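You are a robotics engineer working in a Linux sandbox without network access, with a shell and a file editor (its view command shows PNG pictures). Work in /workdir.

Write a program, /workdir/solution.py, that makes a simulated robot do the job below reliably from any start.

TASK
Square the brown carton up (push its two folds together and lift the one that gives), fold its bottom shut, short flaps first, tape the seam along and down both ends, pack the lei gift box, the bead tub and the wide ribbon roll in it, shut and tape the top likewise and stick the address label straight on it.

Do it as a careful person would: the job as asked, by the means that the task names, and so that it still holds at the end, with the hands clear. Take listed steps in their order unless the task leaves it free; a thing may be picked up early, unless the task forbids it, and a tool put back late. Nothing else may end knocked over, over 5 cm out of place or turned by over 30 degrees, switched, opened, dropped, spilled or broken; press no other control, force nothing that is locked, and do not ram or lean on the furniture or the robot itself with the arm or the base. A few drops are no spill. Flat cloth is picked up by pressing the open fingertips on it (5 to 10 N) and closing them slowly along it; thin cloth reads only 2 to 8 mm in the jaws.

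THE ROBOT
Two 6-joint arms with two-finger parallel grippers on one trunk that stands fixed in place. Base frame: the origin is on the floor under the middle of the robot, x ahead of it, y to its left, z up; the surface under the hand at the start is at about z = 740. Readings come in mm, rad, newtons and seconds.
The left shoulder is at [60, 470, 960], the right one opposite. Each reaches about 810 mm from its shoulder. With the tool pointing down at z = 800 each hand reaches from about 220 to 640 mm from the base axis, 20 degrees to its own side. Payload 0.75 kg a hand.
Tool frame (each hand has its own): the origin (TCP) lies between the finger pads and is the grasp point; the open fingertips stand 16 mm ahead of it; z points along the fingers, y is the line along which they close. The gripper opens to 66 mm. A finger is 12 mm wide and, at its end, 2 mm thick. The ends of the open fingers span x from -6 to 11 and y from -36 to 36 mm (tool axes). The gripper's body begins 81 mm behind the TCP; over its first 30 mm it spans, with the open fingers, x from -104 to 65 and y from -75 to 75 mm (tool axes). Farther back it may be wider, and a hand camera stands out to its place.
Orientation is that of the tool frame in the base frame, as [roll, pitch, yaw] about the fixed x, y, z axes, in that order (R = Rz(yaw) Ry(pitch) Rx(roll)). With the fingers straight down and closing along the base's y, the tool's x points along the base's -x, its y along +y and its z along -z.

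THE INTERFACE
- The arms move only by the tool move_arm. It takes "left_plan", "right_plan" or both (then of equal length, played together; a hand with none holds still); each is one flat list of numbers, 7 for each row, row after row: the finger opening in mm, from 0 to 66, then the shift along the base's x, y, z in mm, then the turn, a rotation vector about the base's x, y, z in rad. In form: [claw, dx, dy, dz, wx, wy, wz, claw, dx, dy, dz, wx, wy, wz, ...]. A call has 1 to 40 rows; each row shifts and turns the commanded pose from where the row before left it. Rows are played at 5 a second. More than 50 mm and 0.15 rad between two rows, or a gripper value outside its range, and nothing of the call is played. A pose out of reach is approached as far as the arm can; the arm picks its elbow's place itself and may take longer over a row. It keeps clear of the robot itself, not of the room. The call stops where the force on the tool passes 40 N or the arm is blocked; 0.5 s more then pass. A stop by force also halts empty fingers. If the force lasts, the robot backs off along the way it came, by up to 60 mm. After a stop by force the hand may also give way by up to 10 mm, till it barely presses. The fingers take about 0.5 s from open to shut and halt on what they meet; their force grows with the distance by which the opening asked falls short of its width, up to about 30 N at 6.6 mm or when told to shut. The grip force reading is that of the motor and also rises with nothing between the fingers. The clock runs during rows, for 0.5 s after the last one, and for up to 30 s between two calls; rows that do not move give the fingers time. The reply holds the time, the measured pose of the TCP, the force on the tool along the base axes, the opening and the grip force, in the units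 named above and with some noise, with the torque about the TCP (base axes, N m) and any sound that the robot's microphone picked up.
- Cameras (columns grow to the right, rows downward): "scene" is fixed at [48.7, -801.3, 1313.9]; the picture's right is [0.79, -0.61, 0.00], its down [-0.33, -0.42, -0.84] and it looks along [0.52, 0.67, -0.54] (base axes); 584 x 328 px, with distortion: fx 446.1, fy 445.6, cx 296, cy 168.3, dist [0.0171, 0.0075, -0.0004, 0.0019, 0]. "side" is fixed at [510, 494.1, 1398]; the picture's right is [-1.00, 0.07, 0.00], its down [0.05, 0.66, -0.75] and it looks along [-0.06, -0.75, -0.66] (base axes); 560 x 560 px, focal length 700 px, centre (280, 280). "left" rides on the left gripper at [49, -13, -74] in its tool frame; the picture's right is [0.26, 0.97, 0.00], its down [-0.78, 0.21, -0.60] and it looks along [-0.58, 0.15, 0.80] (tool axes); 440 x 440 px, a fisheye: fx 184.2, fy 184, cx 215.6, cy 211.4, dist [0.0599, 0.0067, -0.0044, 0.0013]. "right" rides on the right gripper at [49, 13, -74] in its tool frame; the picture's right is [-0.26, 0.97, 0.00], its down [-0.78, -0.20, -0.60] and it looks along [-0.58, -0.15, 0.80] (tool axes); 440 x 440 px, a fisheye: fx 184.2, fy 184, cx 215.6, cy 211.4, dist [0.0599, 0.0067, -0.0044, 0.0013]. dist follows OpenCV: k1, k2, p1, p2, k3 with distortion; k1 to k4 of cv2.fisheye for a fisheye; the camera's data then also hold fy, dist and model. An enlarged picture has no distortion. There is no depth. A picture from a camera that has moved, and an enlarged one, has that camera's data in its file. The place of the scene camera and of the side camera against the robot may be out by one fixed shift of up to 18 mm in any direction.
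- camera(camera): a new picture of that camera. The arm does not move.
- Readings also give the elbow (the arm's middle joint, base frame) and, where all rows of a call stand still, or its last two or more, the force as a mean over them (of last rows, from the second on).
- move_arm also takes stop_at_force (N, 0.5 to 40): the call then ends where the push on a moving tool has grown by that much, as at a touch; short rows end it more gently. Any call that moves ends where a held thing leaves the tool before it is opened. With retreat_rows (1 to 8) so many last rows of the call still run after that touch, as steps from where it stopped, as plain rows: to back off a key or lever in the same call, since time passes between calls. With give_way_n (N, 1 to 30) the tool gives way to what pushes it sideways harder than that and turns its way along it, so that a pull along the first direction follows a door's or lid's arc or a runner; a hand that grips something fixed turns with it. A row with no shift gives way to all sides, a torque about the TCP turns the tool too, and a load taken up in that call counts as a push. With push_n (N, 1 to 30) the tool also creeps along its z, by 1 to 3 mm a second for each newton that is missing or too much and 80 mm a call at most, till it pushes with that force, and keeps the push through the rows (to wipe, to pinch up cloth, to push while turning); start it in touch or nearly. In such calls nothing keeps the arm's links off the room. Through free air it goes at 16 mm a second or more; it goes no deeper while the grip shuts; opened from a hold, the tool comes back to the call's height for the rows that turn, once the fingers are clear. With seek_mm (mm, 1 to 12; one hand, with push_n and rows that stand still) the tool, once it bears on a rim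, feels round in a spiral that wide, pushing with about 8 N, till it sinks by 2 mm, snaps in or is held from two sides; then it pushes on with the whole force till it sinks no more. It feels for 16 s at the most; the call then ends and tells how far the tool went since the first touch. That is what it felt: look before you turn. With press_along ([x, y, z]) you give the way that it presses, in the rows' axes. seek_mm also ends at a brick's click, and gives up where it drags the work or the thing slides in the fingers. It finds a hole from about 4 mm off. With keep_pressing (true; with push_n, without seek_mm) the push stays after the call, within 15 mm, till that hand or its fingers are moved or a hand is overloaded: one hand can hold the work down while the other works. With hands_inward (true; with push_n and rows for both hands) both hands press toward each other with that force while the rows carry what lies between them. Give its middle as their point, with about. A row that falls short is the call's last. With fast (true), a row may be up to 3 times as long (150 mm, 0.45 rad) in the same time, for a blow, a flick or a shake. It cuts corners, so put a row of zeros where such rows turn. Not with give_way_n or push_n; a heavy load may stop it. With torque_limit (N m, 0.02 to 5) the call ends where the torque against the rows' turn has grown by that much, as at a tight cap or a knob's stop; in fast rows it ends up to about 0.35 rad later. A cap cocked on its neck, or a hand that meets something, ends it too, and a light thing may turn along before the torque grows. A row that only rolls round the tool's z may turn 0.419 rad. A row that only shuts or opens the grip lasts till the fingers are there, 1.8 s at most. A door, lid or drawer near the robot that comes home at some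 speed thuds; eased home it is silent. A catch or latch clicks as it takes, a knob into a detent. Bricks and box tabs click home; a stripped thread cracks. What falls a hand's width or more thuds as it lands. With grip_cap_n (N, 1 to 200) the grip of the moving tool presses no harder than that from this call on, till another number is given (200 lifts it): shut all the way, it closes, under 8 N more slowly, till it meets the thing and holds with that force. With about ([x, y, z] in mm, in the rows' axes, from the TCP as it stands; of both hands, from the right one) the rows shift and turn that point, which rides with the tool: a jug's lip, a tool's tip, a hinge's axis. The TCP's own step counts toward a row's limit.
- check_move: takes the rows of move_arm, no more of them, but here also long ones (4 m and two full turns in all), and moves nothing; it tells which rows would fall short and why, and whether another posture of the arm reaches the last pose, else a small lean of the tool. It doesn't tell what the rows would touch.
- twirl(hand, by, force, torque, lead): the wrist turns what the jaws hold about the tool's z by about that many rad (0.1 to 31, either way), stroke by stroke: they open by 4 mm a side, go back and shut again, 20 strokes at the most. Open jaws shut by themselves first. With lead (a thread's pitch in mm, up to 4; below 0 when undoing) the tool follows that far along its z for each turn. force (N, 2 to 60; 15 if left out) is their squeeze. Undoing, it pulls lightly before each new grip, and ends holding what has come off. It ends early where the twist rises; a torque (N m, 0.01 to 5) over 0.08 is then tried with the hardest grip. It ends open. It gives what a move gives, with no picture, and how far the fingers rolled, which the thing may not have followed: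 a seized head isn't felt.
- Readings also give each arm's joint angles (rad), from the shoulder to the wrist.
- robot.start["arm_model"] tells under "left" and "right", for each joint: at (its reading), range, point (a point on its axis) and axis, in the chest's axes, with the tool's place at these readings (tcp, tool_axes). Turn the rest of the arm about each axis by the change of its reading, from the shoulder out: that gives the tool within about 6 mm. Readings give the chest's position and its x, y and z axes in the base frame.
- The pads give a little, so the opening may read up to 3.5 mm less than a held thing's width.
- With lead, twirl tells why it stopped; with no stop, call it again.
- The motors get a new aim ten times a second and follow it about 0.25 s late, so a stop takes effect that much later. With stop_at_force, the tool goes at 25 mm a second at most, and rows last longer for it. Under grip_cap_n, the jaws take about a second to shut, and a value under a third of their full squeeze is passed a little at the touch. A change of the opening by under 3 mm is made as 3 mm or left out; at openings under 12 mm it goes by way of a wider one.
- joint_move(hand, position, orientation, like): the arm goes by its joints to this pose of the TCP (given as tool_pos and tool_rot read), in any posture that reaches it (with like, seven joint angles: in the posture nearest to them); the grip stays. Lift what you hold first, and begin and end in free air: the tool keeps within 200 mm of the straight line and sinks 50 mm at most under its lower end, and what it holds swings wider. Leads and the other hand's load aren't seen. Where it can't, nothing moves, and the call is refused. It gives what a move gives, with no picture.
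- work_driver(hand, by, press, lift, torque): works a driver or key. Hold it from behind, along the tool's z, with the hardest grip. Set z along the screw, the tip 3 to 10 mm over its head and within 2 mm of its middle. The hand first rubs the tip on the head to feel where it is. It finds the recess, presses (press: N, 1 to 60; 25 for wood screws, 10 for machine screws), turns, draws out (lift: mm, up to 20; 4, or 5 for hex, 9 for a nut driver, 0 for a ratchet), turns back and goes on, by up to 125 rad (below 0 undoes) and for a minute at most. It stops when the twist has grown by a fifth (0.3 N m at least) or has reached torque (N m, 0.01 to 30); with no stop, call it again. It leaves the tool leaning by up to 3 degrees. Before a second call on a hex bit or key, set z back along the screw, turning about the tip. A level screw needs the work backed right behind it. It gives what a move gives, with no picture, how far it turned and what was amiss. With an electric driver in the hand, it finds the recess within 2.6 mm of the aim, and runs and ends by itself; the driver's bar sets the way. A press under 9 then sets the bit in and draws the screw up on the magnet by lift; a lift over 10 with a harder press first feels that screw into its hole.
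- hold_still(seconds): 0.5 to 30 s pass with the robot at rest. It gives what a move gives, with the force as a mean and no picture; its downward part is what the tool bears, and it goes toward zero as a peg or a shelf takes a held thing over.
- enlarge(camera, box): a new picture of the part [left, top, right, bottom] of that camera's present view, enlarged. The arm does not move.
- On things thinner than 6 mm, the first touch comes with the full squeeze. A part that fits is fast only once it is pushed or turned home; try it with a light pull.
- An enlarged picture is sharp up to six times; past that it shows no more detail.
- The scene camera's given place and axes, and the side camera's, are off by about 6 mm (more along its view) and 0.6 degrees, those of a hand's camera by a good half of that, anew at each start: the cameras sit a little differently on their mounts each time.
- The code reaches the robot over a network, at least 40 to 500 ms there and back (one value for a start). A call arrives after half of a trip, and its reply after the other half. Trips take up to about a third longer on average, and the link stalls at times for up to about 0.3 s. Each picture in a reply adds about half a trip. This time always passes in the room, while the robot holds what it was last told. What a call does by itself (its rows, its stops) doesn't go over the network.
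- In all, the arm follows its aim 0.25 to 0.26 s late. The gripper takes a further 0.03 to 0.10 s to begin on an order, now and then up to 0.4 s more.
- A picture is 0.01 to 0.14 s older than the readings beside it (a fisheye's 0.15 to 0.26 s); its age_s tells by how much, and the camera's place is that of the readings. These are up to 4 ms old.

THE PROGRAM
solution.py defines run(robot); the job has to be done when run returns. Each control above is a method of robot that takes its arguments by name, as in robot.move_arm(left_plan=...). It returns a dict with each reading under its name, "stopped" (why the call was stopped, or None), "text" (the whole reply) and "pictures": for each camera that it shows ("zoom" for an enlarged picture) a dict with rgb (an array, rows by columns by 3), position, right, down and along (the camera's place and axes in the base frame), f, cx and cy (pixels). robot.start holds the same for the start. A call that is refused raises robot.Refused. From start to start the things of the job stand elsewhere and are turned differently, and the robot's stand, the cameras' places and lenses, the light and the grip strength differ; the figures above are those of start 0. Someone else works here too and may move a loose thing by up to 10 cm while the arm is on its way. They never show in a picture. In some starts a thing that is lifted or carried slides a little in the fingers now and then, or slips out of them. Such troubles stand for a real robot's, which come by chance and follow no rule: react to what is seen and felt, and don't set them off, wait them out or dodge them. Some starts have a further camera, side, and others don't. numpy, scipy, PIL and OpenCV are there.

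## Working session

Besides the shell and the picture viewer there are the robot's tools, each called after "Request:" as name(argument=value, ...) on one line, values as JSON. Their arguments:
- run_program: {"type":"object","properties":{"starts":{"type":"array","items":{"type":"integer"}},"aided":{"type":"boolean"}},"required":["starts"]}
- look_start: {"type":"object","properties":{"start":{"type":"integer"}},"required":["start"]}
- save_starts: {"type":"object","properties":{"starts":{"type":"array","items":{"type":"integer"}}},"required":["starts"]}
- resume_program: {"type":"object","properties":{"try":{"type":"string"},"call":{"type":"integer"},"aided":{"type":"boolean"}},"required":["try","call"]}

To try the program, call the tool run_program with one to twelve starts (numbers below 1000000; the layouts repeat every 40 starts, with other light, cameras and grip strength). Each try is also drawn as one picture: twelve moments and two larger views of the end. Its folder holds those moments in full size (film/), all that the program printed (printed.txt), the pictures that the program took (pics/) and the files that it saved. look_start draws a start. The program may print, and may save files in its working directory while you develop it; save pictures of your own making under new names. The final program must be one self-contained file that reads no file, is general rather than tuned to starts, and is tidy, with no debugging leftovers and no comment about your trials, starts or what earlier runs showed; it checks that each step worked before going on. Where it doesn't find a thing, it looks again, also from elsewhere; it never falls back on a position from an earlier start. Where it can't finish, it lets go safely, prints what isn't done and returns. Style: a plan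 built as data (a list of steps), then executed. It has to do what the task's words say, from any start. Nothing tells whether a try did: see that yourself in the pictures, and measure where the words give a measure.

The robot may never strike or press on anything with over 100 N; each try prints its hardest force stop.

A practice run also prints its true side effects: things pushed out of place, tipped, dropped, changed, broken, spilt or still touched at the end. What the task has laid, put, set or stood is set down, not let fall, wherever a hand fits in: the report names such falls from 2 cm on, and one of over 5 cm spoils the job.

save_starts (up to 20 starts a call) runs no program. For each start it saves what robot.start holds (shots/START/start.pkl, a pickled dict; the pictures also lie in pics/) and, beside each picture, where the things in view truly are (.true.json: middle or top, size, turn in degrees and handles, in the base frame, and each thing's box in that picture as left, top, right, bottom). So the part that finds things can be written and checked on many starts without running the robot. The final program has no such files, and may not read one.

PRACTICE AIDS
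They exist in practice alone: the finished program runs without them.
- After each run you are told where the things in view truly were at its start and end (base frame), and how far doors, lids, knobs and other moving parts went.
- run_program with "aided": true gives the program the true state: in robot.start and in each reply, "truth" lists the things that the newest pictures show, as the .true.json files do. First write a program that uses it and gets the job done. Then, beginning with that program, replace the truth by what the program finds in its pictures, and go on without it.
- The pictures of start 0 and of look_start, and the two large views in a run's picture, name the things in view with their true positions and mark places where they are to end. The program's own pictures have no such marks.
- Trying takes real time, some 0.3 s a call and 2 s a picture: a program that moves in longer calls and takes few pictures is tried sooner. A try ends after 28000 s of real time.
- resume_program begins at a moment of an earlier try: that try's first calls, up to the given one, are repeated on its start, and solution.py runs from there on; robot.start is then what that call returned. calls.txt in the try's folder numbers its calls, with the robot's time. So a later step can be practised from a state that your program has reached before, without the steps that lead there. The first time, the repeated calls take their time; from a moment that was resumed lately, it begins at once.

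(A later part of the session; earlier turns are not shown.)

```bash
cd /workdir; cat src/a_geom.py src/b_arm.py
```

```text
import numpy as np
from scipy.spatial.transform import Rotation

# ---------------------------------------------------------------- geometry

UP = np.array([0.0, 0.0, 1.0])


def vec(*values):
    return np.array(values, float)


def length(v):
    return np.linalg.norm(v, axis=-1)


def unit(v):
    return np.asarray(v, float) / length(v)[..., None]


def points(x, y, z):
    return np.stack(np.broadcast_arrays(x, y, z), -1).astype(float)


def rot(rotvec):
    return Rotation.from_rotvec(rotvec).as_matrix()


def rotvec(matrix):
    return Rotation.from_matrix(matrix).as_rotvec()


def axis_turn(degrees, i, j):
    angle = np.radians(degrees)
    R = np.zeros(np.shape(angle) + (3, 3)) + np.eye(3)
    R[..., i, i] = R[..., j, j] = np.cos(angle)
    R[..., j, i], R[..., i, j] = np.sin(angle), -np.sin(angle)
    return R


def rot_x(degrees):
    return axis_turn(degrees, 1, 2)


def rot_y(degrees):
    return axis_turn(degrees, 2, 0)


def rot_z(degrees):
    return axis_turn(degrees, 0, 1)


def lean(heading, tilt, roll=0):
    """Tool axes for fingers that lean from straight down toward a heading (degrees)."""
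    return rot_z(heading) @ rot_y(180 - tilt) @ rot_z(roll)


def aimed(along, closing):
    """Tool axes for fingers that point along one direction and close about along another."""
    z = unit(along)
    x = unit(np.cross(closing, z))
    return np.stack(np.broadcast_arrays(x, np.cross(z, x), z), -1)


def bearing(v):
    return np.degrees(np.arctan2(v[..., 1], v[..., 0]))


def wrap(degrees, period=360):
    return (degrees + period / 2) % period - period / 2


def grid(*ranges):
    """All combinations of the values, as one row for each range."""
    return np.array(np.meshgrid(*ranges, indexing="ij"), float).reshape(len(ranges), -1)


class Frame:
    """A rigid pose, or an array of them; calling it maps its own coordinates into the outer frame."""

    def __init__(self, p=(0, 0, 0), R=np.eye(3)):
        self.p, self.R = np.array(p, float), np.array(R, float)

    def __call__(self, *point):
        return self.p + self.way(*point)

    def way(self, *direction):
        direction = np.asarray(direction[0], float) if len(direction) == 1 else points(*direction)
        return direction @ self.R.T if self.R.ndim == 2 else (self.R @ direction[..., None])[..., 0]

    def __matmul__(self, other):
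        return Frame(self(other.p), self.R @ other.R)

    def inverse(self):
        back = Frame(R=np.swapaxes(self.R, -1, -2))
        return Frame(-back.way(self.p), back.R)

    def shifted(self, shift):
        return Frame(self.p + shift, self.R)

    def toward(self, other, part):
        turn = rot(part * rotvec(other.R @ self.R.T))
        return Frame(self.p + part * (other.p - self.p), turn @ self.R)

    @property
    def yaw(self):
        return bearing(self.R[..., 0])


def placed(own_point, at, R):
    """The pose with these axes that has its own point at a place."""
    return Frame(at - Frame(R=R).way(own_point), R)
from a_geom import *
from dataclasses import dataclass, field, replace

# ---------------------------------------------------------------- the arms

HANDS = ("left", "right")
OTHER = dict(zip(HANDS, HANDS[::-1]))
SHOULDER = {"left": vec(60, 470, 960), "right": vec(60, -470, 960)}
UPPER_ARM, FOREARM, HAND, CRANK = 305.85, 300.0, 199.7, 0.196
JOINT_RANGE = np.array([[-3.054, 3.054], [-1.815, 1.2217], [0.035, 3.107],
                        [-3.054, 3.054], [-1.8326, 2.199], [-3.054, 3.054]])
JOINT_SIGNS = {"left": vec(-1, 1, 1, -1, 1, -1), "right": np.ones(6)}
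STIFFNESS = vec(65, 265, 227, 78, 37, 10.4) * 1e3   # N mm per rad
SAG = vec(0, 1.87, 2, 12, 10, 0) * 1e-6            # rad per N mm of the arm's own weight
FRICTION = vec(1, 3, 5.6, 4.6, 5, 4) * 1e-3         # rad that a moving joint trails by
LOAD_FRICTION = vec(0, 1.45, 0, 0, 0, 0) * 1e-6     # more of it, per N mm of weight


class Trouble(Exception):
    """A step did not come out as it should."""


def chain(hand, q):
    """The tool's pose, and each joint's place and axis."""
    d = np.moveaxis(np.degrees(q), -1, 0)
    waist = rot_z(d[0])
    elbow = SHOULDER[hand] + (waist @ rot_y(d[1] + np.degrees(CRANK)))[..., 2] * UPPER_ARM
    forearm = waist @ rot_y(d[1] + d[2]) @ rot_z(d[3])
    wrist = elbow + forearm[..., 2] * FOREARM
    R = forearm @ rot_y(d[4]) @ rot_z(d[5])
    places = np.broadcast_arrays(SHOULDER[hand], SHOULDER[hand], elbow, wrist, wrist, wrist)
    axes = np.broadcast_arrays(UP, waist[..., 1], waist[..., 1], forearm[..., 2], forearm[..., 1], R[..., 2])
    return Frame(wrist + R[..., 2] * HAND, R), np.array(places), np.array(axes)


def posture(hand, pose, flip=1):
    """The joint angles that give a tool pose, with the wrist bent one way or the other, and the reach left."""
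    w = pose(0, 0, -HAND) - SHOULDER[hand]
    spare = UPPER_ARM + FOREARM - length(w)
    d = np.clip(length(w), 10, UPPER_ARM + FOREARM - 0.01)
    rise = np.arccos((UPPER_ARM ** 2 + d * d - FOREARM ** 2) / (2 * UPPER_ARM * d))
    bend = np.arccos((d * d - UPPER_ARM ** 2 - FOREARM ** 2) / (2 * UPPER_ARM * FOREARM))
    q = [np.radians(bearing(w)), np.arctan2(length(w[..., :2]), w[..., 2]) - rise - CRANK, bend + CRANK]
    M = rot_y(-np.degrees(q[1] + q[2])) @ rot_z(-np.degrees(q[0])) @ pose.R
    q += [np.arctan2(flip * M[..., 1, 2], flip * M[..., 0, 2]), flip * np.arccos(np.clip(M[..., 2, 2], -1, 1)),
          np.arctan2(flip * M[..., 2, 1], -flip * M[..., 2, 0])]
    return np.stack(q, -1), spare


def torques(places, axes, point, force, joints=6):
    """Joint torques (N mm) of a force at a point that the first so many joints carry."""
    torque = np.einsum("ij,ij->i", axes, np.cross(point - places, force))
    torque[joints:] = 0
    return torque


def own_weight(tool, places, axes):
    shoulder, _, elbow, wrist = places[:4]
    return (torques(places, axes, 0.3 * shoulder + 0.7 * elbow, -7.85 * UP, 2)
            + torques(places, axes, 0.4 * elbow + 0.6 * wrist, -7.26 * UP, 3)
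            + torques(places, axes, tool(-10, 0, -120), -9.32 * UP))


@dataclass
class Aim:
    """Where a tool is to be, how far open, and with what force it is to push there."""
    pose: Frame = None
    grip: float = None
    push: np.ndarray = field(default_factory=lambda: np.zeros(3))
    carton: object = None   # the carton as it will be by then, where the move changes it
    flip: int = 1           # the way that the wrist is bent
    q: np.ndarray = None    # the joint angles, where the arm is to go there by its joints


class Arm:
    """Turns aims into rows, making up for the soft joints' sag and friction."""

    contact = vec(0, 0, 12)                 # where in the tool frame its pushes act
    load, load_at = 0.0, vec(0, 0, 0)       # the weight that it carries, and where
    cargo, holds = np.zeros((0, 4)), 0.0    # that thing as balls in the tool frame, and its width

    def __init__(self, hand, reading):
        self.hand = hand
        self.offset = np.zeros(6)   # true joint angles less their readings
        self.read(reading)
        self.restart(self.width, sagging=0.6)

    def empty(self):
        self.contact, self.load, self.cargo, self.holds = Arm.contact, Arm.load, Arm.cargo, Arm.holds

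    def read(self, reading):
        get = lambda name: reading[f"{self.hand}_{name}"]
        self.reading = Frame(get("tool_pos"), Rotation.from_euler("xyz", get("tool_rot")).as_matrix())
        self.force = np.array(reading.get(f"{self.hand}_mean force") or get("force"), float)
        self.width = get("width")
        self.joints = np.delete(get("joint angles"), 2) * JOINT_SIGNS[self.hand]

    @property
    def pose(self):
        """Where the tool truly is."""
        true, read = (chain(self.hand, q)[0] for q in (self.joints + self.offset, self.joints))
        return true @ read.inverse() @ self.reading

    def restart(self, grip, sagging=0.0):
        """Take the measured pose as the commanded one, as the robot does after a stop."""
        self.q = self.loaded = self.joints + self.offset
        self.aim = Aim(self.pose, min(grip, 66), flip=np.sign(self.q[4]))
        sag = sagging * SAG * own_weight(*chain(self.hand, self.q))
        self.command = chain(self.hand, self.joints - sag)[0] if sagging else self.reading
        self.slack = np.zeros(6)
        self.trim = np.zeros(6)

    def crept(self, push):
        """Account for the way that the robot has crept by itself to push with a force."""
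        way = unit(push)
        pose = self.aim.pose.shifted(way * (way @ (self.pose.p - self.aim.pose.p)))
        before = self.command
        self.row(replace(self.aim, pose=pose, push=self.aim.push + push))
        self.command = before.shifted(way * (way @ (self.wanted.p - before.p)))

    def row(self, aim):
        self.q, spare = posture(self.hand, aim.pose, aim.flip) if aim.q is None else (aim.q, 0)
        self.aim = replace(aim, flip=np.sign(self.q[4]), q=None)
        if spare < 0:
            raise Trouble(f"a place is out of the {self.hand} arm's reach")
        tool, places, axes = chain(self.hand, self.q)
        weight = own_weight(tool, places, axes)
        effort = (torques(places, axes, tool(self.contact), aim.push)
                  + torques(places, axes, tool(self.load_at), self.load * UP))
        loaded = self.q + self.trim + effort / STIFFNESS
        self.slack = np.clip(self.slack + (loaded - self.loaded) / 0.004, -1, 1)
        self.loaded = loaded
        friction = FRICTION + LOAD_FRICTION * np.abs(weight)
        self.motors = loaded - self.offset - SAG * weight + 0.9 * friction * self.slack
        self.wanted = chain(self.hand, self.motors)[0]
        shift, turn = self.wanted.p - self.command.p, rotvec(self.wanted.R @ self.command.R.T)
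        shift *= min(1, 49.5 / (np.linalg.norm(shift) + 1e-9))
        turn *= min(1, 0.149 / (np.linalg.norm(turn) + 1e-9))
        self.command = Frame(self.command.p + shift, rot(turn) @ self.command.R)
        return [float(v) for v in (aim.grip, *shift, *turn)]


class Arms:
    """Both arms, moved together through lists of aims."""

    def __init__(self, robot):
        self.robot = robot
        self.arm = {hand: Arm(hand, robot.start) for hand in HANDS}

    def __getitem__(self, hand):
        return self.arm[hand]

    def move(self, speed=150, turn=35, wait=0, may_stop=False, touch=None, press=None, **paths):
        """Play left= and right= aims leg by leg, at so many mm and degrees a second."""
        paths = {h: list(p) if isinstance(p, list) else [p] for h, p in paths.items() if p}
        rows = {hand: [] for hand in paths}
        for leg in range(max(map(len, paths.values()))):
            legs, count = {}, 1
            for hand, path in paths.items():
                old = self[hand].aim
                new = path[leg] if leg < len(path) else old
                new = Aim(new) if isinstance(new, Frame) else new
                new = replace(new, pose=new.pose or old.pose, grip=old.grip if new.grip is None else new.grip)
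                angle = np.degrees(length(rotvec(new.pose.R @ old.pose.R.T)))
                seconds = max(length(new.pose.p - old.pose.p) / speed, angle / turn, length(new.push - old.push) / 20)
                legs[hand], count = (old, self[hand].q, new), max(count, int(np.ceil(5 * seconds - 0.05)))
            for hand, (old, q, new) in legs.items():
                for part in np.arange(1, count + 1) / count:
                    rows[hand].append(self[hand].row(Aim(
                        old.pose.toward(new.pose, part), new.grip, old.push + part * (new.push - old.push),
                        flip=old.flip, q=None if new.q is None else q + part * (new.q - q))))
        for hand in rows:
            rows[hand] += [self[hand].row(self[hand].aim) for _ in range(wait)]
        if touch:
            return self.play(rows, True, stop_at_force=touch)
        if press is None:
            return self.play(rows, may_stop)
        done = self.play(rows, may_stop, push_n=float(np.linalg.norm(press)),
                         press_along=[float(v) for v in unit(press)])
        for hand in rows if done else ():
            self[hand].crept(np.array(press, float))
        return done

    def play(self, rows, may_stop, **options):
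        for first in range(0, max(map(len, rows.values())), 40):
            plans = {f"{hand}_plan": sum(r[first:first + 40], []) for hand, r in rows.items()}
            reply = self.robot.move_arm(**plans, **options)
            for arm in self.arm.values():
                arm.read(reply)
            short = [f"{key}: {reply[key]}" for key in reply if "out of reach" in key]
            if reply["stopped"] or short:
                for hand, arm in self.arm.items():
                    if hand in rows:
                        arm.restart(rows[hand][first][0], sagging=0 if reply["stopped"] else 1)
                    elif reply["stopped"]:
                        arm.command = arm.pose
                        self.robot.move_arm(**{f"{hand}_plan": arm.row(arm.aim) + arm.row(arm.aim)})
                if not may_stop:
                    raise Trouble("a move ended early: " + (reply["stopped"] or short[0]))
                return False
        return True

    def swing(self, hand, aim):
        """Go a short way by the joints, as rows cannot where the wrist is straight."""
        arm = self[hand]
        arm.row(aim)
        arm.command = arm.wanted
        reply = self.robot.joint_move(hand=hand, position=arm.command.p.tolist(),
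                                      orientation=Rotation.from_matrix(arm.command.R).as_euler("xyz").tolist(),
                                      like=np.insert(arm.motors * JOINT_SIGNS[hand], 2, 0).tolist())
        for each in self.arm.values():
            each.read(reply)
        if reply["stopped"]:
            arm.restart(aim.grip)
            raise Trouble("a move ended early: " + reply["stopped"])

    def squeeze(self, hand, force=200):
        """Shut the fingers with no more than this force."""
        arm = self[hand]
        self.play({hand: [arm.row(replace(arm.aim, grip=0)) for _ in range(6)]}, False, grip_cap_n=force)
        return arm.width

    def settle(self, *hands, within=1.5, tries=2):
        """Trim the commands until the free-standing tools read as aimed."""
        for _ in range(tries):
            off = [h for h in hands if np.linalg.norm(self[h].pose.p - self[h].aim.pose.p) > within]
            if not off:
                return
            for hand in off:
                arm = self[hand]
                arm.trim += 0.8 * np.clip(arm.q - posture(hand, arm.pose, arm.aim.flip)[0], -0.03, 0.03)
            self.move(**{hand: self[hand].aim for hand in off})
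```

```bash
cd /workdir; cat src/c_room.py src/f_job.py
```

```text
from b_arm import *
from scipy.spatial.distance import cdist

# ---------------------------------------------------------------- keeping clear

# The hand as balls (x, y, z, radius) in the tool frame; a finger's y counts from its tip's inner face.
FINGER_BALLS = np.array([(x, y, z, r) for xs, y, z, r in [
    ((-1.5, 5.5), 1.2, 14.5, 1.5), ((-3, 6), 2.7, 8, 2.3), ((-5, 6), 4.5, 0, 3), ((-7, 6), 7.3, -10, 5),
    ((-8, 6), 10, -20, 7), ((-12, 12), 13, -35, 8.5), ((-17, 17), 16, -50, 10), ((-17, 17), 17, -68, 10)]
    for x in xs])
BODY_BALLS = np.array(
    [(x, y, -90, 12) for x in (-9, 9) for y in (-66, -46, 46, 66)]
    + [(x, y, -90, 12) for x in (-17, 17) for y in (-24, 0, 24)]
    + [(x, y, -117, 18) for x in (-28, -6) for y in (-12, 12)]
    + [(x, y, z, 13) for x in (-107, -76) for y in (-13, 13) for z in (-103, -126)]
    + [(50, 0, -85, 22), (-52, 0, -135, 15), (0, 0, -150, 30), (0, 0, -175, 30), (0, 0, -200, 32)], float)


def arm_balls(hand, q, width, cargo=np.zeros((0, 4)), grown=True):
    """The whole arm as balls, each grown by the room that it is to keep: none at the fingertips."""
    tool, (shoulder, _, elbow, wrist, _, _), _ = chain(hand, q)
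    fingers = FINGER_BALLS + (0, width / 2, 0, 0)
    balls = np.vstack([fingers, fingers * (1, -1, 1, 1), BODY_BALLS])
    balls[:, 3] += grown * np.minimum(0.11 * (16 - balls[:, 2]) - 4, 12)
    balls = np.vstack([balls, cargo])
    links = np.concatenate([np.linspace(wrist, elbow, 9)[1:], np.linspace(elbow, shoulder, 8)[1:4]])
    centres = np.concatenate([tool.p[..., None, :] + balls[:, :3] @ np.swapaxes(tool.R, -1, -2),
                              np.moveaxis(links, 0, -2)], -2)
    radii = np.r_[balls[:, 3], np.full(len(links), 46)]
    return np.concatenate([centres, np.broadcast_to(radii[:, None], centres[..., :1].shape)], -1)


@dataclass
class Block:
    """A box: the pose of its middle, and its size."""
    pose: Frame
    size: tuple

    def corners(self):
        return self.pose(grid((-1, 1), (-1, 1), (-1, 1)).T * self.size / 2)

    def distance(self, at):
        beyond = np.abs((at - self.pose.p) @ self.pose.R) - np.asarray(self.size) / 2
        x, y, z = np.moveaxis(beyond, -1, 0)
        outside = np.sqrt(np.maximum(x, 0) ** 2 + np.maximum(y, 0) ** 2 + np.maximum(z, 0) ** 2)
        return outside + np.minimum(np.maximum(np.maximum(x, y), z), 0)


def distances(balls, blocks, others=None):
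    """How far each ball is from the nearest block or other ball."""
    flat = balls.reshape(-1, 4)
    nearest = np.min([block.distance(flat[:, :3]) for block in blocks], 0)
    if others is not None:
        nearest = np.minimum(nearest, (cdist(flat[:, :3], others[:, :3]) - others[:, 3]).min(1) + 6)
    return (nearest - flat[:, 3]).reshape(balls.shape[:-1])


TABLE_Z = 740.0
PLATFORM = [Block(Frame((0, 0, 735)), (360, 1400, 200))] + [
    Block(Frame((60, y, 880)), (200, 180, 170)) for y in (470, -470)]

# ---------------------------------------------------------------- the carton

CARD, FLAP = 3.2, 76.0
WALLS = [(220.0, 101.0), (150.0, 94.0)] * 2   # length and height, in turn round the carton


@dataclass
class Carton:
    """The carton about its middle: x along the long walls, z along the folds between the walls."""
    pose: Frame
    angle: float = 90.0              # between the first wall and the second
    upper: tuple = (0, 0, 0, 0)      # how far each flap at the +z end is folded in
    lower: tuple = (0, 0, 0, 0)

    def wall(self, i):
        """The middle of a wall, with x along it and y into the carton."""
        turn = rot_z(180 * (i // 2) + self.angle * (i % 2))
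        across = rot_z(180 * ((i + 1) // 2) + self.angle * ((i + 1) % 2))[:, 0] * WALLS[i - 1][0] / 2
        return self.pose @ Frame(-across - turn[:, 1] * CARD / 2, turn)

    def flap(self, i, angle=None, end=1):
        """The middle of a flap's crease, with z toward its free edge and y out of its inner face."""
        if angle is None:
            angle = (self.upper if end > 0 else self.lower)[i]
        return self.wall(i) @ Frame((0, 0, end * WALLS[i][1] / 2), rot_y(90 - 90 * end) @ rot_x(-angle))

    def blocks(self):
        blocks = [Block(self.wall(i), (length, CARD, height)) for i, (length, height) in enumerate(WALLS)]
        for end in (1, -1):
            blocks += [Block(self.flap(i, end=end) @ Frame((0, 0, FLAP / 2)), (length - 6, CARD, FLAP))
                       for i, (length, _) in enumerate(WALLS)]
        return blocks

    def opened(self, angle):
        """The same carton opened to another angle, with its first wall where it is."""
        other = replace(self, angle=angle)
        return replace(other, pose=other.pose.shifted(self.wall(0).p - other.wall(0).p))

    def set_down(self, pose, height=0):
        """The same carton in another pose, raised or sunk till it stands so high above the table."""
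        lowest = min(block.corners()[:, 2].min() for block in replace(self, pose=pose).blocks())
        return replace(self, pose=pose.shifted((TABLE_Z + height - lowest) * UP))

    def renamed(self):
        """The same carton, with its axes turned so that its ends change names."""
        swap = lambda flaps: tuple(flaps[i] for i in (2, 1, 0, 3))
        return Carton(self.pose @ Frame(R=rot_x(180)), 180 - self.angle, swap(self.lower), swap(self.upper))


# ---------------------------------------------------------------- the tape gun
# Its axes, as it lies: x from the handle to the nose, y the way that the tape trails, z up.

GUN_GRIP, GUN_ROLL, ROLLER = vec(-43, -17, -4), vec(35.5, 8.5, -1), vec(141.5, -50.5, -1)
ROLLER_RADIUS, GUN_WEIGHT, HANDLE_WIDTH = 12.0, 3.0, 21.8
GUN_BALLS = np.array([(x, -17, 0, 22) for x in (-140, -115, -90, -65)]
                     + [(*(GUN_ROLL + rot_z(a)[:, 0] * 28), 34) for a in range(0, 360, 60)]
                     + [(x, y, -26, 12) for x in (-30, 0, 30, 60) for y in (-20, 15)]
                     + [(x, y - x / 2, -26, 12) for x in (80, 100, 120) for y in (14, 32)]
                     + [(*(ROLLER + (0, 0, z)), 5) for z in (-26, 22)])


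def gun_blocks(pose):
    return [Block(pose @ Frame(middle), size) for middle, size in (
        ((-88, -17, -6), (130, 22, 45)), (GUN_ROLL, (100, 100, 56)), (ROLLER - (20, -10, 0), (64, 44, 56)))]


# ---------------------------------------------------------------- choosing postures and ways


class Room:
    """What stands round the arms, and the choice of postures and ways that keep clear of it."""

    ENOUGH = vec(25, 12, 12, 12)   # spare reach (mm), wrist bend and joint travel (degrees), room (mm)

    def __init__(self, arms):
        self.arms = arms
        self.things = {"robot": PLATFORM, "table": [Block(Frame((600, 0, TABLE_Z - 20)), (800, 2000, 40))]}
        self.carton = None

    def blocks(self, carton=None, without=()):
        carton = carton or self.carton
        things = dict(self.things, carton=carton.blocks() if carton else [])
        return [block for name, blocks in things.items() if name not in without for block in blocks]

    def balls(self, hand, aim=None):
        arm = self.arms[hand]
        aim = aim or arm.aim
        return arm_balls(hand, posture(hand, aim.pose, aim.flip)[0], max(aim.grip, arm.holds), arm.cargo)

    def choose(self, hand, path, options, cost=0, beside=None, without=(), least=0, flips=(1, -1)):
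        """Of the lists of aims path(*option), one for each column of options, the easiest to follow.

        With beside, the other hand follows those aims meanwhile; if it is empty, that hand is left out.
        """
        arm, other = self.arms[hand], OTHER[hand]
        flip = np.repeat(flips, options.shape[1])
        cost = np.tile(np.broadcast_to(cost, options.shape[1]), len(flips)) + 0.03 * (flip != arm.aim.flip)
        options, count = np.tile(options, len(flips)), len(flip)
        aims = path(*options)
        beside = [self.arms[other].aim] if beside is None else beside
        others = [self.balls(other, beside[min(i, len(beside) - 1)]) if beside else None
                  for i in range(len(aims))]
        solved = [posture(hand, aim.pose.shifted(np.zeros((count, 3))), flip) for aim in aims]
        q, reach = np.array([q for q, _ in solved]), np.min([spare for _, spare in solved], 0) - 5
        low, high = JOINT_RANGE.T + arm.offset
        travel = np.degrees(np.minimum(q - low, high - q).min((0, 2))) - 3
        travel -= 99 * (np.abs(np.diff(q, axis=0)).max((0, 2), initial=0) > 2)
        margins = np.column_stack([reach, np.degrees(abs(q[..., 4]).min(0)) - 16, travel, np.full(count, 99)])
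        blocks = [self.blocks(aim.carton, without) for aim in aims]

        def merit():
            ease = np.minimum(margins / self.ENOUGH, 1)
            return (2 * ease - ease ** 2).sum(1) - cost - 9 * (margins.min(1) < least)

        hope = merit()
        order = np.argsort(-hope)
        for first in range(0, count, 64):
            some = order[first:first + 64]
            for i, aim in enumerate(aims):
                balls = arm_balls(hand, q[i, some], max(aim.grip, arm.holds), arm.cargo)
                room = distances(balls, blocks[i], others[i])
                room = np.where((balls[..., 3] < 6) & (room > 0), 99, room).min(1)
                margins[some, 3] = np.minimum(margins[some, 3], room)
            seen = order[:first + 64]
            best = seen[merit()[seen].argmax()]
            if len(seen) == count or merit()[best] >= hope[order[len(seen)]]:
                break
        self.margins, self.chosen = margins[best], options[:, best]
        if margins[best].min() < least:
            raise Trouble(f"the {hand} arm has no room for a move")
        return [replace(aim, flip=flip[best]) for aim in path(*self.chosen)]

    def way(self, hand, aim, others):
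        """Postures that lead to an aim through free air."""
        arm, blocks, random = self.arms[hand], self.blocks(), np.random.default_rng(0)
        start, end = arm.q, posture(hand, aim.pose, aim.flip)[0]

        def room(q):
            balls = arm_balls(hand, q, max(aim.grip, arm.holds), arm.cargo)
            balls[..., 3] = np.maximum(balls[..., 3], 10)
            return balls[..., :3], distances(balls, blocks, others)

        def clear(q):
            """Parts that begin or end close to something have to draw away from it steadily."""
            places, left = room(q)
            needed = [there - 2 + 0.15 * length(places - place) for place, there in ends]
            return np.all(left >= np.minimum(10, np.minimum(*needed)))

        ends = room(start), room(end)
        for spread in (0, 0.12, 0.12, 0.25, 0.25, 0.25, 0.4, 0.4, 0.4, 0.6, 0.6, 0.6, 0.9, 0.9):
            count = 40 if spread else 1
            bump = spread * (random.normal(size=(count, 1, 6)) + random.normal(size=(count, 2, 6)) / 3
                             - (0, 0.7, 0, 0, 0, 0))
            vias = start + (end - start) * abs([[0], [1]] - random.random((count, 2, 1)) ** 3 / 2) + bump
            vias = np.clip(vias, np.maximum(JOINT_RANGE[:, 0] + 0.15, (-2, -2, 0.5, -3, -3, -3)),
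                           JOINT_RANGE[:, 1] - 0.15) if spread else vias
            for via in vias[np.argsort(length(bump[:, 0]))]:
                corners = np.vstack([start, via, end])
                along = np.r_[0, np.cumsum(np.abs(np.diff(corners, axis=0) * (2, 2, 2, 1, 1, 1)).max(1) + 1e-6)]
                at = lambda parts: np.column_stack([np.interp(parts * along[-1], along, c) for c in corners.T])
                if all(clear(at(np.linspace(0, 1, n)[1:-1])) for n in (10, int(along[-1] / 0.035) + 3)):
                    steps = np.r_[0.3, 0.7, np.ones(int(along[-1] / 0.11)), 0.7, 0.3]
                    return at(np.cumsum(steps) / steps.sum())
        raise Trouble(f"the {hand} arm finds no free way")

    def travel(self, **aims):
        """Bring the hands to their aims, together where their ways lie apart."""
        ways, sweeps = {}, {}
        for hand in sorted(aims, key=lambda h: -distances(self.balls(h, aims[h]), PLATFORM,
                                                           self.balls(OTHER[h])).min()):
            arm, other = self.arms[hand], OTHER[hand]
            qs = self.way(hand, aims[hand], self.balls(other, aims[other] if other in ways else None))
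            ways[hand] = [Aim(chain(hand, q)[0], aims[hand].grip, q=q) for q in qs]
            sweeps[hand] = arm_balls(hand, np.vstack([arm.q, qs[::-2]]), 66, arm.cargo).reshape(-1, 4)
        straight = {hand: [i for i, aim in enumerate(way) if abs(aim.q[4]) < 0.22] for hand, way in ways.items()}
        apart = len(ways) == 1 or distances(sweeps["left"], PLATFORM, sweeps["right"]).min() > 5
        if apart and not any(straight.values()):
            self.arms.move(**ways, speed=240, turn=42)
            return
        for hand, way in ways.items():
            done = 0
            for i in straight[hand] + [len(way)]:
                if i > done:
                    self.arms.move(**{hand: way[done:i]}, speed=240, turn=42)
                if i < len(way) and (i + 1 not in straight[hand] or i % 6 == 0):
                    self.arms.swing(hand, way[min(i + 1, len(way) - 1)])
                done = i + 1
from c_room import *

# ---------------------------------------------------------------- the job

TIP = vec(2, 0, 16)                       # the middle of the fingers' ends, in the tool frame
END, SIDE, TOP = 113.2, 78.2, 52.5        # the shut carton's outer faces, from its middle
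GRIPPING = 40                             # fingertips that lean farther than this slide on card
OVERBENT = 154                            # a flap keeps about three fifths of the angle it was bent to
SHORT_FLAP = {"left": 3, "right": 1}


# The roller's strokes: along the carton, up it, the handle's slant, and the push in these two directions.
# It goes round the corners unpressed, since the soft arm would slip off them.
WALL_RUN, TOP_RUN, FREE = END + ROLLER_RADIUS, TOP + ROLLER_RADIUS, (0, 0)
TAPE_START = [
    [(WALL_RUN + 14, TOP - 34, -58, FREE)],
    [(WALL_RUN, TOP - 34, -58, FREE), (WALL_RUN, TOP - 34, -58, (-8, 0))],
    [(WALL_RUN, TOP - 6, -58, (-8, 1))],
    [(WALL_RUN + 2, TOP - 4, -58, FREE), (WALL_RUN + 1, TOP_RUN + 8, -50, (0, 2))],
    [(END - 14, TOP_RUN + 8, -36, (-2, 0))],
    [(END - 14, TOP_RUN, -28, (-2, -8)), (70, TOP_RUN, -5, (-2, -8))],
    [(30, TOP_RUN, -5, (-2, -8))]]
TAPE_FINISH = [
    [(-20, TOP_RUN, 5, (-2, -8))],
    [(-70, TOP_RUN, 15, (-2, -8))],
    [(-END + 4, TOP_RUN, 30, (-2, -8))],
    [(-END, TOP_RUN + 5, 35, (-2, 0)), (-WALL_RUN - 9, TOP_RUN + 2, 68, (-2, 0))],
    [(-WALL_RUN - 9, TOP - 12, 70, (-1, -2))],
    [(-WALL_RUN, TOP - 13, 70, (8, -2))],
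    [(-WALL_RUN, TOP - 56, 66, (8, -2))]]
TAPE_CUT = [
    [(-WALL_RUN - 3, TOP - 58, 55, (0, -2))],
    [(-WALL_RUN - 3, TOP - 60, 42, (0, -3))],
    [(-WALL_RUN - 5, TOP - 62, 32, (0, -3))],
    [(-WALL_RUN - 12, TOP - 66, 32, (0, -3))],
    [(-WALL_RUN - 35, TOP - 60, 45, FREE)]]


def touching(at, R, way, grip=0):
    """The tool pose whose foremost fingertip edge along a way lies on the surface through a point."""
    reach = np.abs(way @ R) @ vec(5, 2 + grip / 2, 0)
    return placed(TIP, at - np.multiply.outer(reach, way), R)


def moved(aim, shift, grip=None):
    """The same aim at another place, with no push."""
    return Aim(aim.pose.shifted(shift), aim.grip if grip is None else grip, carton=aim.carton, flip=aim.flip)


def each(paths, pick):
    return {hand: pick(path) for hand, path in paths.items()}


class Job:
    def __init__(self, arms, room, eyes):
        self.arms, self.room, self.eyes = arms, room, eyes

    @property
    def carton(self):
        return self.room.carton

    def let_go(self, **aims):
        """Ease the hands' pushes where they are, so that they drag nothing, and draw them back."""
        here = {hand: Aim(self.arms[hand].pose, self.arms[hand].aim.grip) for hand in aims}
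        self.arms.move(**{hand: [moved(here[hand], 4 * unit(aim.pose.p - here[hand].pose.p)), aim]
                          for hand, aim in aims.items()}, speed=80)

    # ------------------------------------------------------------ carrying the carton

    def carry_plan(self, x, y, yaw, turn=0):
        start, grip = self.carton, 30 if abs(turn) > 90 else 56
        stages = [start]
        for part in np.linspace(0, 1, 3 + abs(turn) // 15):
            R = rot_z(part * wrap(yaw - start.pose.yaw)) @ start.pose.R @ rot_x(part * turn)
            pose = Frame(start.pose.p + part * (vec(x, y, 0) - start.pose.p), R)
            stages.append(replace(start, angle=90).set_down(pose, 22))
        stages.append(stages[-1].set_down(stages[-1].pose))

        def path(hand, across, along, roll, tip):
            def on(carton, off=0, force=0):
                inward = carton.pose.way(1 if hand == "left" else -1, 0, 0)
                wall = carton.wall(3 if hand == "left" else 1)
                at = wall(0, -CARD / 2, 0) + carton.pose.way(0, across, along) - off * inward
                R = aimed(inward, carton.pose.R[:, 2]) @ rot_z(roll) @ rot_y(tip)
                return Aim(touching(at, R, inward), grip, force * inward, carton)
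            return [on(start, 28)] + [on(carton, 0, 7) for carton in stages] + [on(stages[-1], 28)]

        options = grid((-40, -20, 0, 20, 40), range(-32, 33, 8), range(0, 360, 30), (-8, 0, 8))
        across, along, roll, tip = options
        spread = np.abs([np.sin(np.radians(roll)), np.cos(np.radians(roll))]) * grip / 2
        fits = (abs(across) + spread[0] < 64) & (abs(along) + spread[1] <= 47)
        if abs(start.angle - 90) > 3:
            fits &= spread[0] < 1
        paths = {}
        for hand in HANDS:
            cost = abs(across) / 400 + abs(along) / 400 + abs(tip) / 80
            paths[hand] = self.room.choose(hand, lambda *o: path(hand, *o), options[:, fits], cost[fits], beside=[],
                                           least=-9)
            fits &= (across == self.room.chosen[0]) & (along == self.room.chosen[1])
        return paths

    def carry(self, x, y, yaw, turn=0):
        """Clamp the carton's ends between both hands and set it down elsewhere, turned about its length."""
        paths = self.carry_plan(x, y, yaw, turn)
        self.room.travel(**each(paths, lambda path: path[0]))
        self.arms.settle(*HANDS)
        self.arms.move(**each(paths, lambda path: [moved(path[1], 0), path[1]]), speed=30, wait=1)
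        self.arms.move(**each(paths, lambda path: path[2:-2]), speed=80, turn=30)
        self.arms.move(**each(paths, lambda path: [path[-2], moved(path[-2], 0), path[-1]]), speed=35)
        self.room.carton = paths["left"][-1].carton

    # ------------------------------------------------------------ folding the flaps

    def folded(self, flaps, angle):
        return replace(self.carton, upper=tuple(angle if i in flaps else a for i, a in enumerate(self.carton.upper)))

    def on_flap(self, i, stages, grip, place, heading, last_heading, tilt, last_tilt, roll):
        """Aims on a flap's outer face, or with forces below zero on its inner one.

        Each stage gives the flap's angle, the distance from its crease, the force and the gap.
        """
        aims, side = [], np.sign(sum(stage[2] for stage in stages))
        for angle, reach, force, gap in stages:
            flap, part = self.carton.flap(i, angle), np.clip(abs(angle) / 60 - 0.5, 0, 1)
            R = lean(bearing(side * self.carton.wall(i).R[:, 1]) + heading + part * (last_heading - heading),
                     tilt + part * (last_tilt - tilt), roll)
            at = flap(0, -side * (CARD / 2 + gap), reach) + self.carton.pose.way(place, 0, 0)
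            aims.append(Aim(touching(at, R, side * flap.R[:, 1], grip), grip, force * flap.R[:, 1],
                            self.folded([i], angle)))
        return aims

    def push_short_flaps(self):
        """Both hands push the short flaps in together; their level pads keep the limp tube square."""
        stages = [(0, 52, 0, 20), (0, 52, 0, 0)] + [(a, 52, min(4, a / 8), 0) for a in np.linspace(14, 82, 6)]
        options = grid(0, 0, 0, (92, 86), (80, 72, 64), (0, 180))
        paths = {hand: self.room.choose(hand, lambda *o: self.on_flap(i, stages, 56, *o), options, options[3] / 300,
                                        beside=[], least=-9) for hand, i in SHORT_FLAP.items()}
        self.room.travel(**each(paths, lambda path: path[0]))
        self.arms.settle(*HANDS)
        self.arms.move(**each(paths, lambda path: path[1:]), speed=45, wait=15)
        self.arms.move(**each(paths, lambda path: [moved(aim, 0) for aim in path[:0:-1]]), speed=80)
        self.room.carton = self.folded((1, 3), 48)

    def crease_short_flaps(self):
        """Each hand straddles an end wall and pinches its flap far enough down that it springs back to level."""
        def path(i, tilt, roll):
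            R, aims = lean(bearing(self.carton.wall(i).R[:, 1]), tilt, roll), []
            for angle, grip, force in ((self.carton.upper[i] - 25, 66, 0), (55, 66, 0), (80, 66, 3), (105, 66, 5),
                                       (128, 56, 5), (OVERBENT, 25, 3)):
                at = self.carton.flap(i, angle)(0, -CARD / 2, 43)
                aims.append(Aim(placed(points(TIP[0], np.sign(roll) * grip / 2, TIP[2]), at, R), grip, -force * UP,
                                self.folded([i], angle + 6)))
            return aims

        options = grid((24, 27, 30), (-90, 90))
        paths = {hand: self.room.choose(hand, lambda *o: path(i, *o), options, beside=[], least=-9)
                 for hand, i in SHORT_FLAP.items()}
        self.room.travel(**each(paths, lambda path: path[0]))
        self.arms.settle(*HANDS)
        self.arms.move(**each(paths, lambda path: path[1:]), speed=35, wait=30)
        self.look()
        self.arms.move(**each(paths, lambda path: [moved(aim, 0) for aim in path[-2::-1]]), speed=50)
        self.room.carton = self.folded((1, 3), 92)

    def bend(self, hand, i, angles, aims):
        """Take a flap through its angles; the soft arm is led only a little ahead of where its tip has got to."""
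        crease, way, reached, boost = self.carton.flap(i, 0).inverse(), np.sign(angles[-1] - angles[0]), angles[0], 1
        for _ in range(12):
            ahead = np.abs(angles - reached - 26 * way).argmin()
            self.arms.move(**{hand: replace(aims[ahead], push=boost * aims[ahead].push)}, speed=50, wait=1)
            _, y, z = crease(self.arms[hand].pose(TIP))
            before, reached = reached, bearing(vec(z, y)) + 5 * way
            self.note(None, (reached, np.hypot(y, z)))
            if way * (angles[-1] - reached) < 10:
                return
            boost = min(boost + 0.3, 2.2) if way * (reached - before) < 6 else 1
        raise Trouble("a flap does not give")

    def fold_long_flaps(self):
        """The right hand backs the carton while the left shuts the far flap, then the left holds it down."""
        room, arms, nearer = self.room, self.arms, -self.carton.pose.R[:, 1]
        options = grid(-45, 0, 0, range(30, 80, 10), 0, 0)
        backing = room.choose("right", lambda *o: self.on_flap(0, [(0, -6, 0, 18), (0, -6, 1, 0)], 60, *o),
                              options, options[3] / 50, beside=[], least=-9)
        angles = np.linspace(self.carton.upper[2], 90, 12)
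        far = [(angles[0], 50, 0, 18)] + [(a, 50 + max(0, 6 - abs(a - 40) / 7), 5.5, 0) for a in angles]
        far += [(90, 50, 18, 0)]
        options = grid(-45, range(0, 76, 15), (45, 60, 75), range(30, 61, 10), (30, 35, GRIPPING), range(0, 360, 20))
        left = room.choose("left", lambda *o: self.on_flap(2, far, 0, *o), options, (options[1] + options[4]) / 300,
                           backing[1:], least=-9)
        room.travel(left=left[0], right=backing[0])
        arms.settle(*HANDS)
        arms.move(left=moved(left[1], 0), right=backing[1], speed=45)
        self.bend("left", 2, angles, left[1:])
        arms.move(left=left[-2:], right=moved(backing[1], 0), speed=45)
        room.carton = self.folded([2], 90)
        self.note()
        near = [(0, 20, 0, 12), (0, 66, 0, 12), (0, 66, 1, 0)] + [(a, 66 - a / 5, 3.5, 0) for a in range(15, 91, 15)]
        options = grid((-40, -20, 0, 20), 0, 0, range(20, 80, 10), range(0, 70, 10), 0)
        right = room.choose("right", lambda *o: self.on_flap(0, near, 60, *o), options, options[0] / 200,
                            flips=[backing[0].flip], least=-9)
        arms.move(right=backing[0], speed=45)
        arms.move(right=right, left=[replace(left[-1], push=left[-1].push - aim.push * (1, 1, 0)) for aim in right],
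                  speed=45)
        arms.robot.hold_still(seconds=5)
        self.note()
        self.let_go(left=moved(left[-1], self.carton.pose.way(-20, 5, 55)),
                    right=moved(right[-1], 15 * nearer + 60 * UP))
        room.carton = self.folded((0, 2), 52)

    # ------------------------------------------------------------ taping

    def gun_grasp(self, gun):
        """Aims high over the gun's handle, just over it, and round it."""
        def path(turn):
            grasp = Aim(Frame(gun(GUN_GRIP), lean(gun.yaw + turn, 0, 180)), 60)
            return [moved(grasp, 190 * UP), moved(grasp, 55 * UP), grasp]

        turns = grid(range(-14, 15))
        return self.room.choose("right", path, turns, abs(turns[0]) / 5, without=("gun",))

    def take_gun(self):
        """Lift the gun with a light grip, so that it swivels nose down till its handle rests on the hand."""
        self.gun_home = self.eyes.find_gun()
        high, over, grasp = self.gun_grasp(self.gun_home)
        self.gun_taken = grasp
        self.room.travel(right=over)
        self.arms.settle("right")
        self.arms.move(right=grasp, speed=60)
        self.arms.squeeze("right", 12)
        self.room.things.pop("gun", None)
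        self.hold_gun(placed(GUN_GRIP, vec(10, 0, 4), rot_y(-49) @ np.diag([1, -1, -1])))
        self.arms.move(right=moved(high, 0, 0), speed=70, wait=2)
        self.arms.squeeze("right")

    def hold_gun(self, in_hand):
        right, self.gun_in_hand = self.arms["right"], in_hand
        right.contact, right.load, right.load_at = in_hand(ROLLER), GUN_WEIGHT, in_hand(GUN_ROLL)
        right.cargo, right.holds = np.column_stack([in_hand(GUN_BALLS[:, :3]), GUN_BALLS[:, 3]]), HANDLE_WIDTH

    def return_gun(self):
        """Let the gun down nose first, so that it swivels back to level in the fingers."""
        right, gun = self.arms["right"], self.gun_home
        grasp = moved(self.gun_taken, 0, 0)
        self.room.travel(right=moved(grasp, 190 * UP))
        self.arms.move(right=moved(grasp, 30 * UP), speed=70)
        right.empty()
        self.arms.move(right=grasp, speed=30)
        self.arms.move(right=[Aim(grip=60), Aim(), Aim(), Aim(), moved(grasp, 70 * UP, 60)])
        self.room.things["gun"] = gun_blocks(gun)

    def rolling(self, x, z, slant, push=(0, 0)):
        """The aim that has the roller over the seam, with the handle slanting the way that it goes."""
        box = self.carton.pose
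        R = box.R @ rot_y(-slant) @ np.array([[0, 1, 0], [0, 0, -1], [-1, 0, 0]])
        gun = placed(ROLLER, box(vec(x, 0, z) + self.lead), R)
        return Aim(gun @ self.gun_in_hand.inverse(), 0, box.way(push[0], 0, push[1]))

    def roll(self, strokes):
        """Follow strokes of the roller; after each, aim beyond by what it has missed in the free directions."""
        right, box = self.arms["right"], self.carton.pose
        for stroke in strokes:
            self.arms.move(right=[self.rolling(*leg) for leg in stroke], speed=55, turn=28, wait=1)
            self.hold_gun(self.eyes.gun_in_hand(self.gun_in_hand))
            x, z, _, push = stroke[-1]
            miss = vec(x, 0, z) - box.inverse()(right.pose(right.contact))
            self.lead = self.lead + 0.7 * miss * (abs(push[0]) < 4, 1, abs(push[1]) < 4)
            self.note(stroke[-1], miss)

    def press_top(self, places, strokes, across):
        """Left-hand aims over and on the carton's top, clear of the gun on its strokes."""
        box, beside = self.carton.pose, [self.rolling(*leg) for stroke in strokes for leg in stroke]

        def path(x, y, heading, tilt, roll):
            aim = Aim(touching(box(x, y, TOP), lean(box.yaw + heading, tilt, roll), -UP), 66 if across else 0,
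                      -18 * UP, replace(self.carton, upper=(90,) * 4))
            return [moved(aim, 65 * UP if across else 25 * UP)] + [aim] * len(beside)

        options = grid(*places, range(-20, 21, 10) if across else range(-90, 1, 15),
                       range(0, GRIPPING + 1, 5), range(0, 360, 180 if across else 20))
        cost = abs(options[2]) / 100 * across + options[3] / 200
        return self.room.choose("left", path, options, cost, [beside[0]] + beside, least=-9)[:2]

    def tape(self):
        """Run tape up one end, along the seam and down the other, while the left hand holds the carton."""
        self.take_gun()
        self.hold_gun(self.eyes.gun_in_hand(self.gun_in_hand))
        self.lead = np.zeros(3)
        over, on = self.press_top(((-80, -65, -50), 0), TAPE_START, True)
        self.room.travel(left=over, right=self.rolling(WALL_RUN + 40, TOP - 34, -58))
        self.arms.settle(*HANDS)
        self.arms.move(left=[replace(on, push=on.push / 3), on], speed=50)
        self.room.carton = on.carton
        self.roll(TAPE_START)
        self.let_go(left=over)
        over, on = self.press_top(((-80, -65, -50, -25, 0), 58), TAPE_FINISH + TAPE_CUT, False)
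        self.room.travel(left=over)
        self.arms.settle("left")
        self.arms.move(left=[moved(on, 0), on], speed=50)
        self.roll(TAPE_FINISH + TAPE_CUT)
        self.let_go(left=over)
```

Request:
resume_program(try="079_start16", call=103, aided=true)

```text
start 16: the program ran to its end; ended at 334 s after 16 calls; force stops 0; side effects: order carton right is still touched; order carton left is still touched; order carton left bottom is still touched; order carton right bottom is still touched; picture: runs/093_start16/film.png
truly, at the start (base frame, mm): brown carton middle [479.0, -87.0, 742.0], turned -92.0 degrees; lei gift box middle [495.0, 193.0, 763.0], turned -97.0 degrees; brown carton inside top [434.0, -86.0, 818.0], turned -92.0 degrees; bead tub middle [427.0, 246.0, 767.0], turned -99.0 degrees; wide ribbon roll middle [414.0, 165.0, 764.0], turned -109.0 degrees; address label middle [626.0, 151.0, 815.0], turned -99.0 degrees; order tray middle [455.0, 199.0, 746.0], turned -99.0 degrees; brown carton front bottom flap middle [390.0, -84.0, 742.0], turned to 0.0 degrees (shut 90.0, open 0.0); brown carton back bottom flap middle [386.0, -234.0, 751.0], turned to 0.0 degrees (shut 90.0, open 0.0); brown carton left bottom flap middle [395.0, -49.0, 748.0], turned to 0.0 degrees (shut 90.0, open 0.0); brown carton right bottom flap middle [388.0, -269.0, 744.0], turned to -0.0 degrees (shut 90.0, open 0.0); brown carton back wall middle [474.0, -237.0, 751.0], turned to 178.0 degrees (shut 90.0, open 0.0); brown carton left wall middle [480.0, -52.0, 748.0], turned to 2.0 degrees (shut 90.0, open 0.0); brown carton right wall middle [473.0, -272.0, 744.0], turned to 2.0 degrees (shut 90.0, open 0.0); label feeder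 middle [651.0, 146.0, 777.0], turned -99.0 degrees; brown carton left top flap middle [565.0, -54.0, 748.0], turned to 0.0 degrees (shut 90.0, open 0.0)
truly, at the end (base frame, mm): brown carton middle [313.0, -249.0, 866.0], turned -54.0 degrees; lei gift box middle [495.0, 193.0, 763.0], turned -97.0 degrees; brown carton inside top [375.0, -203.0, 911.0], turned -54.0 degrees; bead tub middle [427.0, 246.0, 767.0], turned -99.0 degrees; wide ribbon roll middle [414.0, 165.0, 764.0], turned -109.0 degrees; address label middle [626.0, 151.0, 815.0], turned -99.0 degrees; brown carton right bottom flap middle [432.0, -280.0, 879.0], turned to 152.8 degrees (shut 90.0, open 0.0); brown carton left bottom flap middle [320.0, -129.0, 880.0], turned to 151.3 degrees (shut 90.0, open 0.0); brown carton right wall middle [442.0, -295.0, 866.0], turned to 88.6 degrees (shut 90.0, open 0.0); brown carton left wall middle [309.0, -114.0, 866.0], turned to 88.6 degrees (shut 90.0, open 0.0); brown carton right top flap middle [442.0, -295.0, 782.0], turned to -0.1 degrees (shut 90.0, open 0.0); brown carton left top flap middle [309.0, -114.0, 782.0], turned to -0.0 degrees (shut 90.0, open 0.0); brown carton back wall middle [439.0, -161.0, 866.0], turned to 91.4 degrees (shut 90.0, open 0.0); brown carton front bottom flap middle [313.0, -249.0, 955.0], turned to 0.0 degrees (shut 90.0, open 0.0); brown carton back bottom flap middle [439.0, -160.0, 955.0], turned to -1.1 degrees (shut 90.0, open 0.0); brown carton front top flap middle [313.0, -248.0, 778.0], turned to 1.0 degrees (shut 90.0, open 0.0)
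truly, parts that move: brown carton front bottom flap turns from 90 (shut) to 0 (open) degrees: 0 at the start, 0 to 0 on the way, 0 at the end; brown carton back bottom flap turns from 90 (shut) to 0 (open) degrees: 0 at the start, -1.1 to 0 on the way, -1.1 at the end; brown carton left bottom flap turns from 90 (shut) to 0 (open) degrees: 0 at the start, 0 to 151.3 on the way, 151.3 at the end; brown carton right bottom flap turns from 90 (shut) to 0 (open) degrees: -0 at the start, -0 to 152.8 on the way, 152.8 at the end; brown carton back wall turns from 90 (shut) to 0 (open) degrees: 178 at the start, 88.6 to 178 on the way, 91.4 at the end; brown carton left wall turns from 90 (shut) to 0 (open) degrees: 2 at the start, 2 to 91.4 on the way, 88.6 at the end; brown carton right wall turns from 90 (shut) to 0 (open) degrees: 2 at the start, 2 to 91.4 on the way, 88.6 at the end; brown carton left top flap turns from 90 (shut) to 0 (open) degrees: 0 at the start, 0 to 0 on the way, -0 at the end
```

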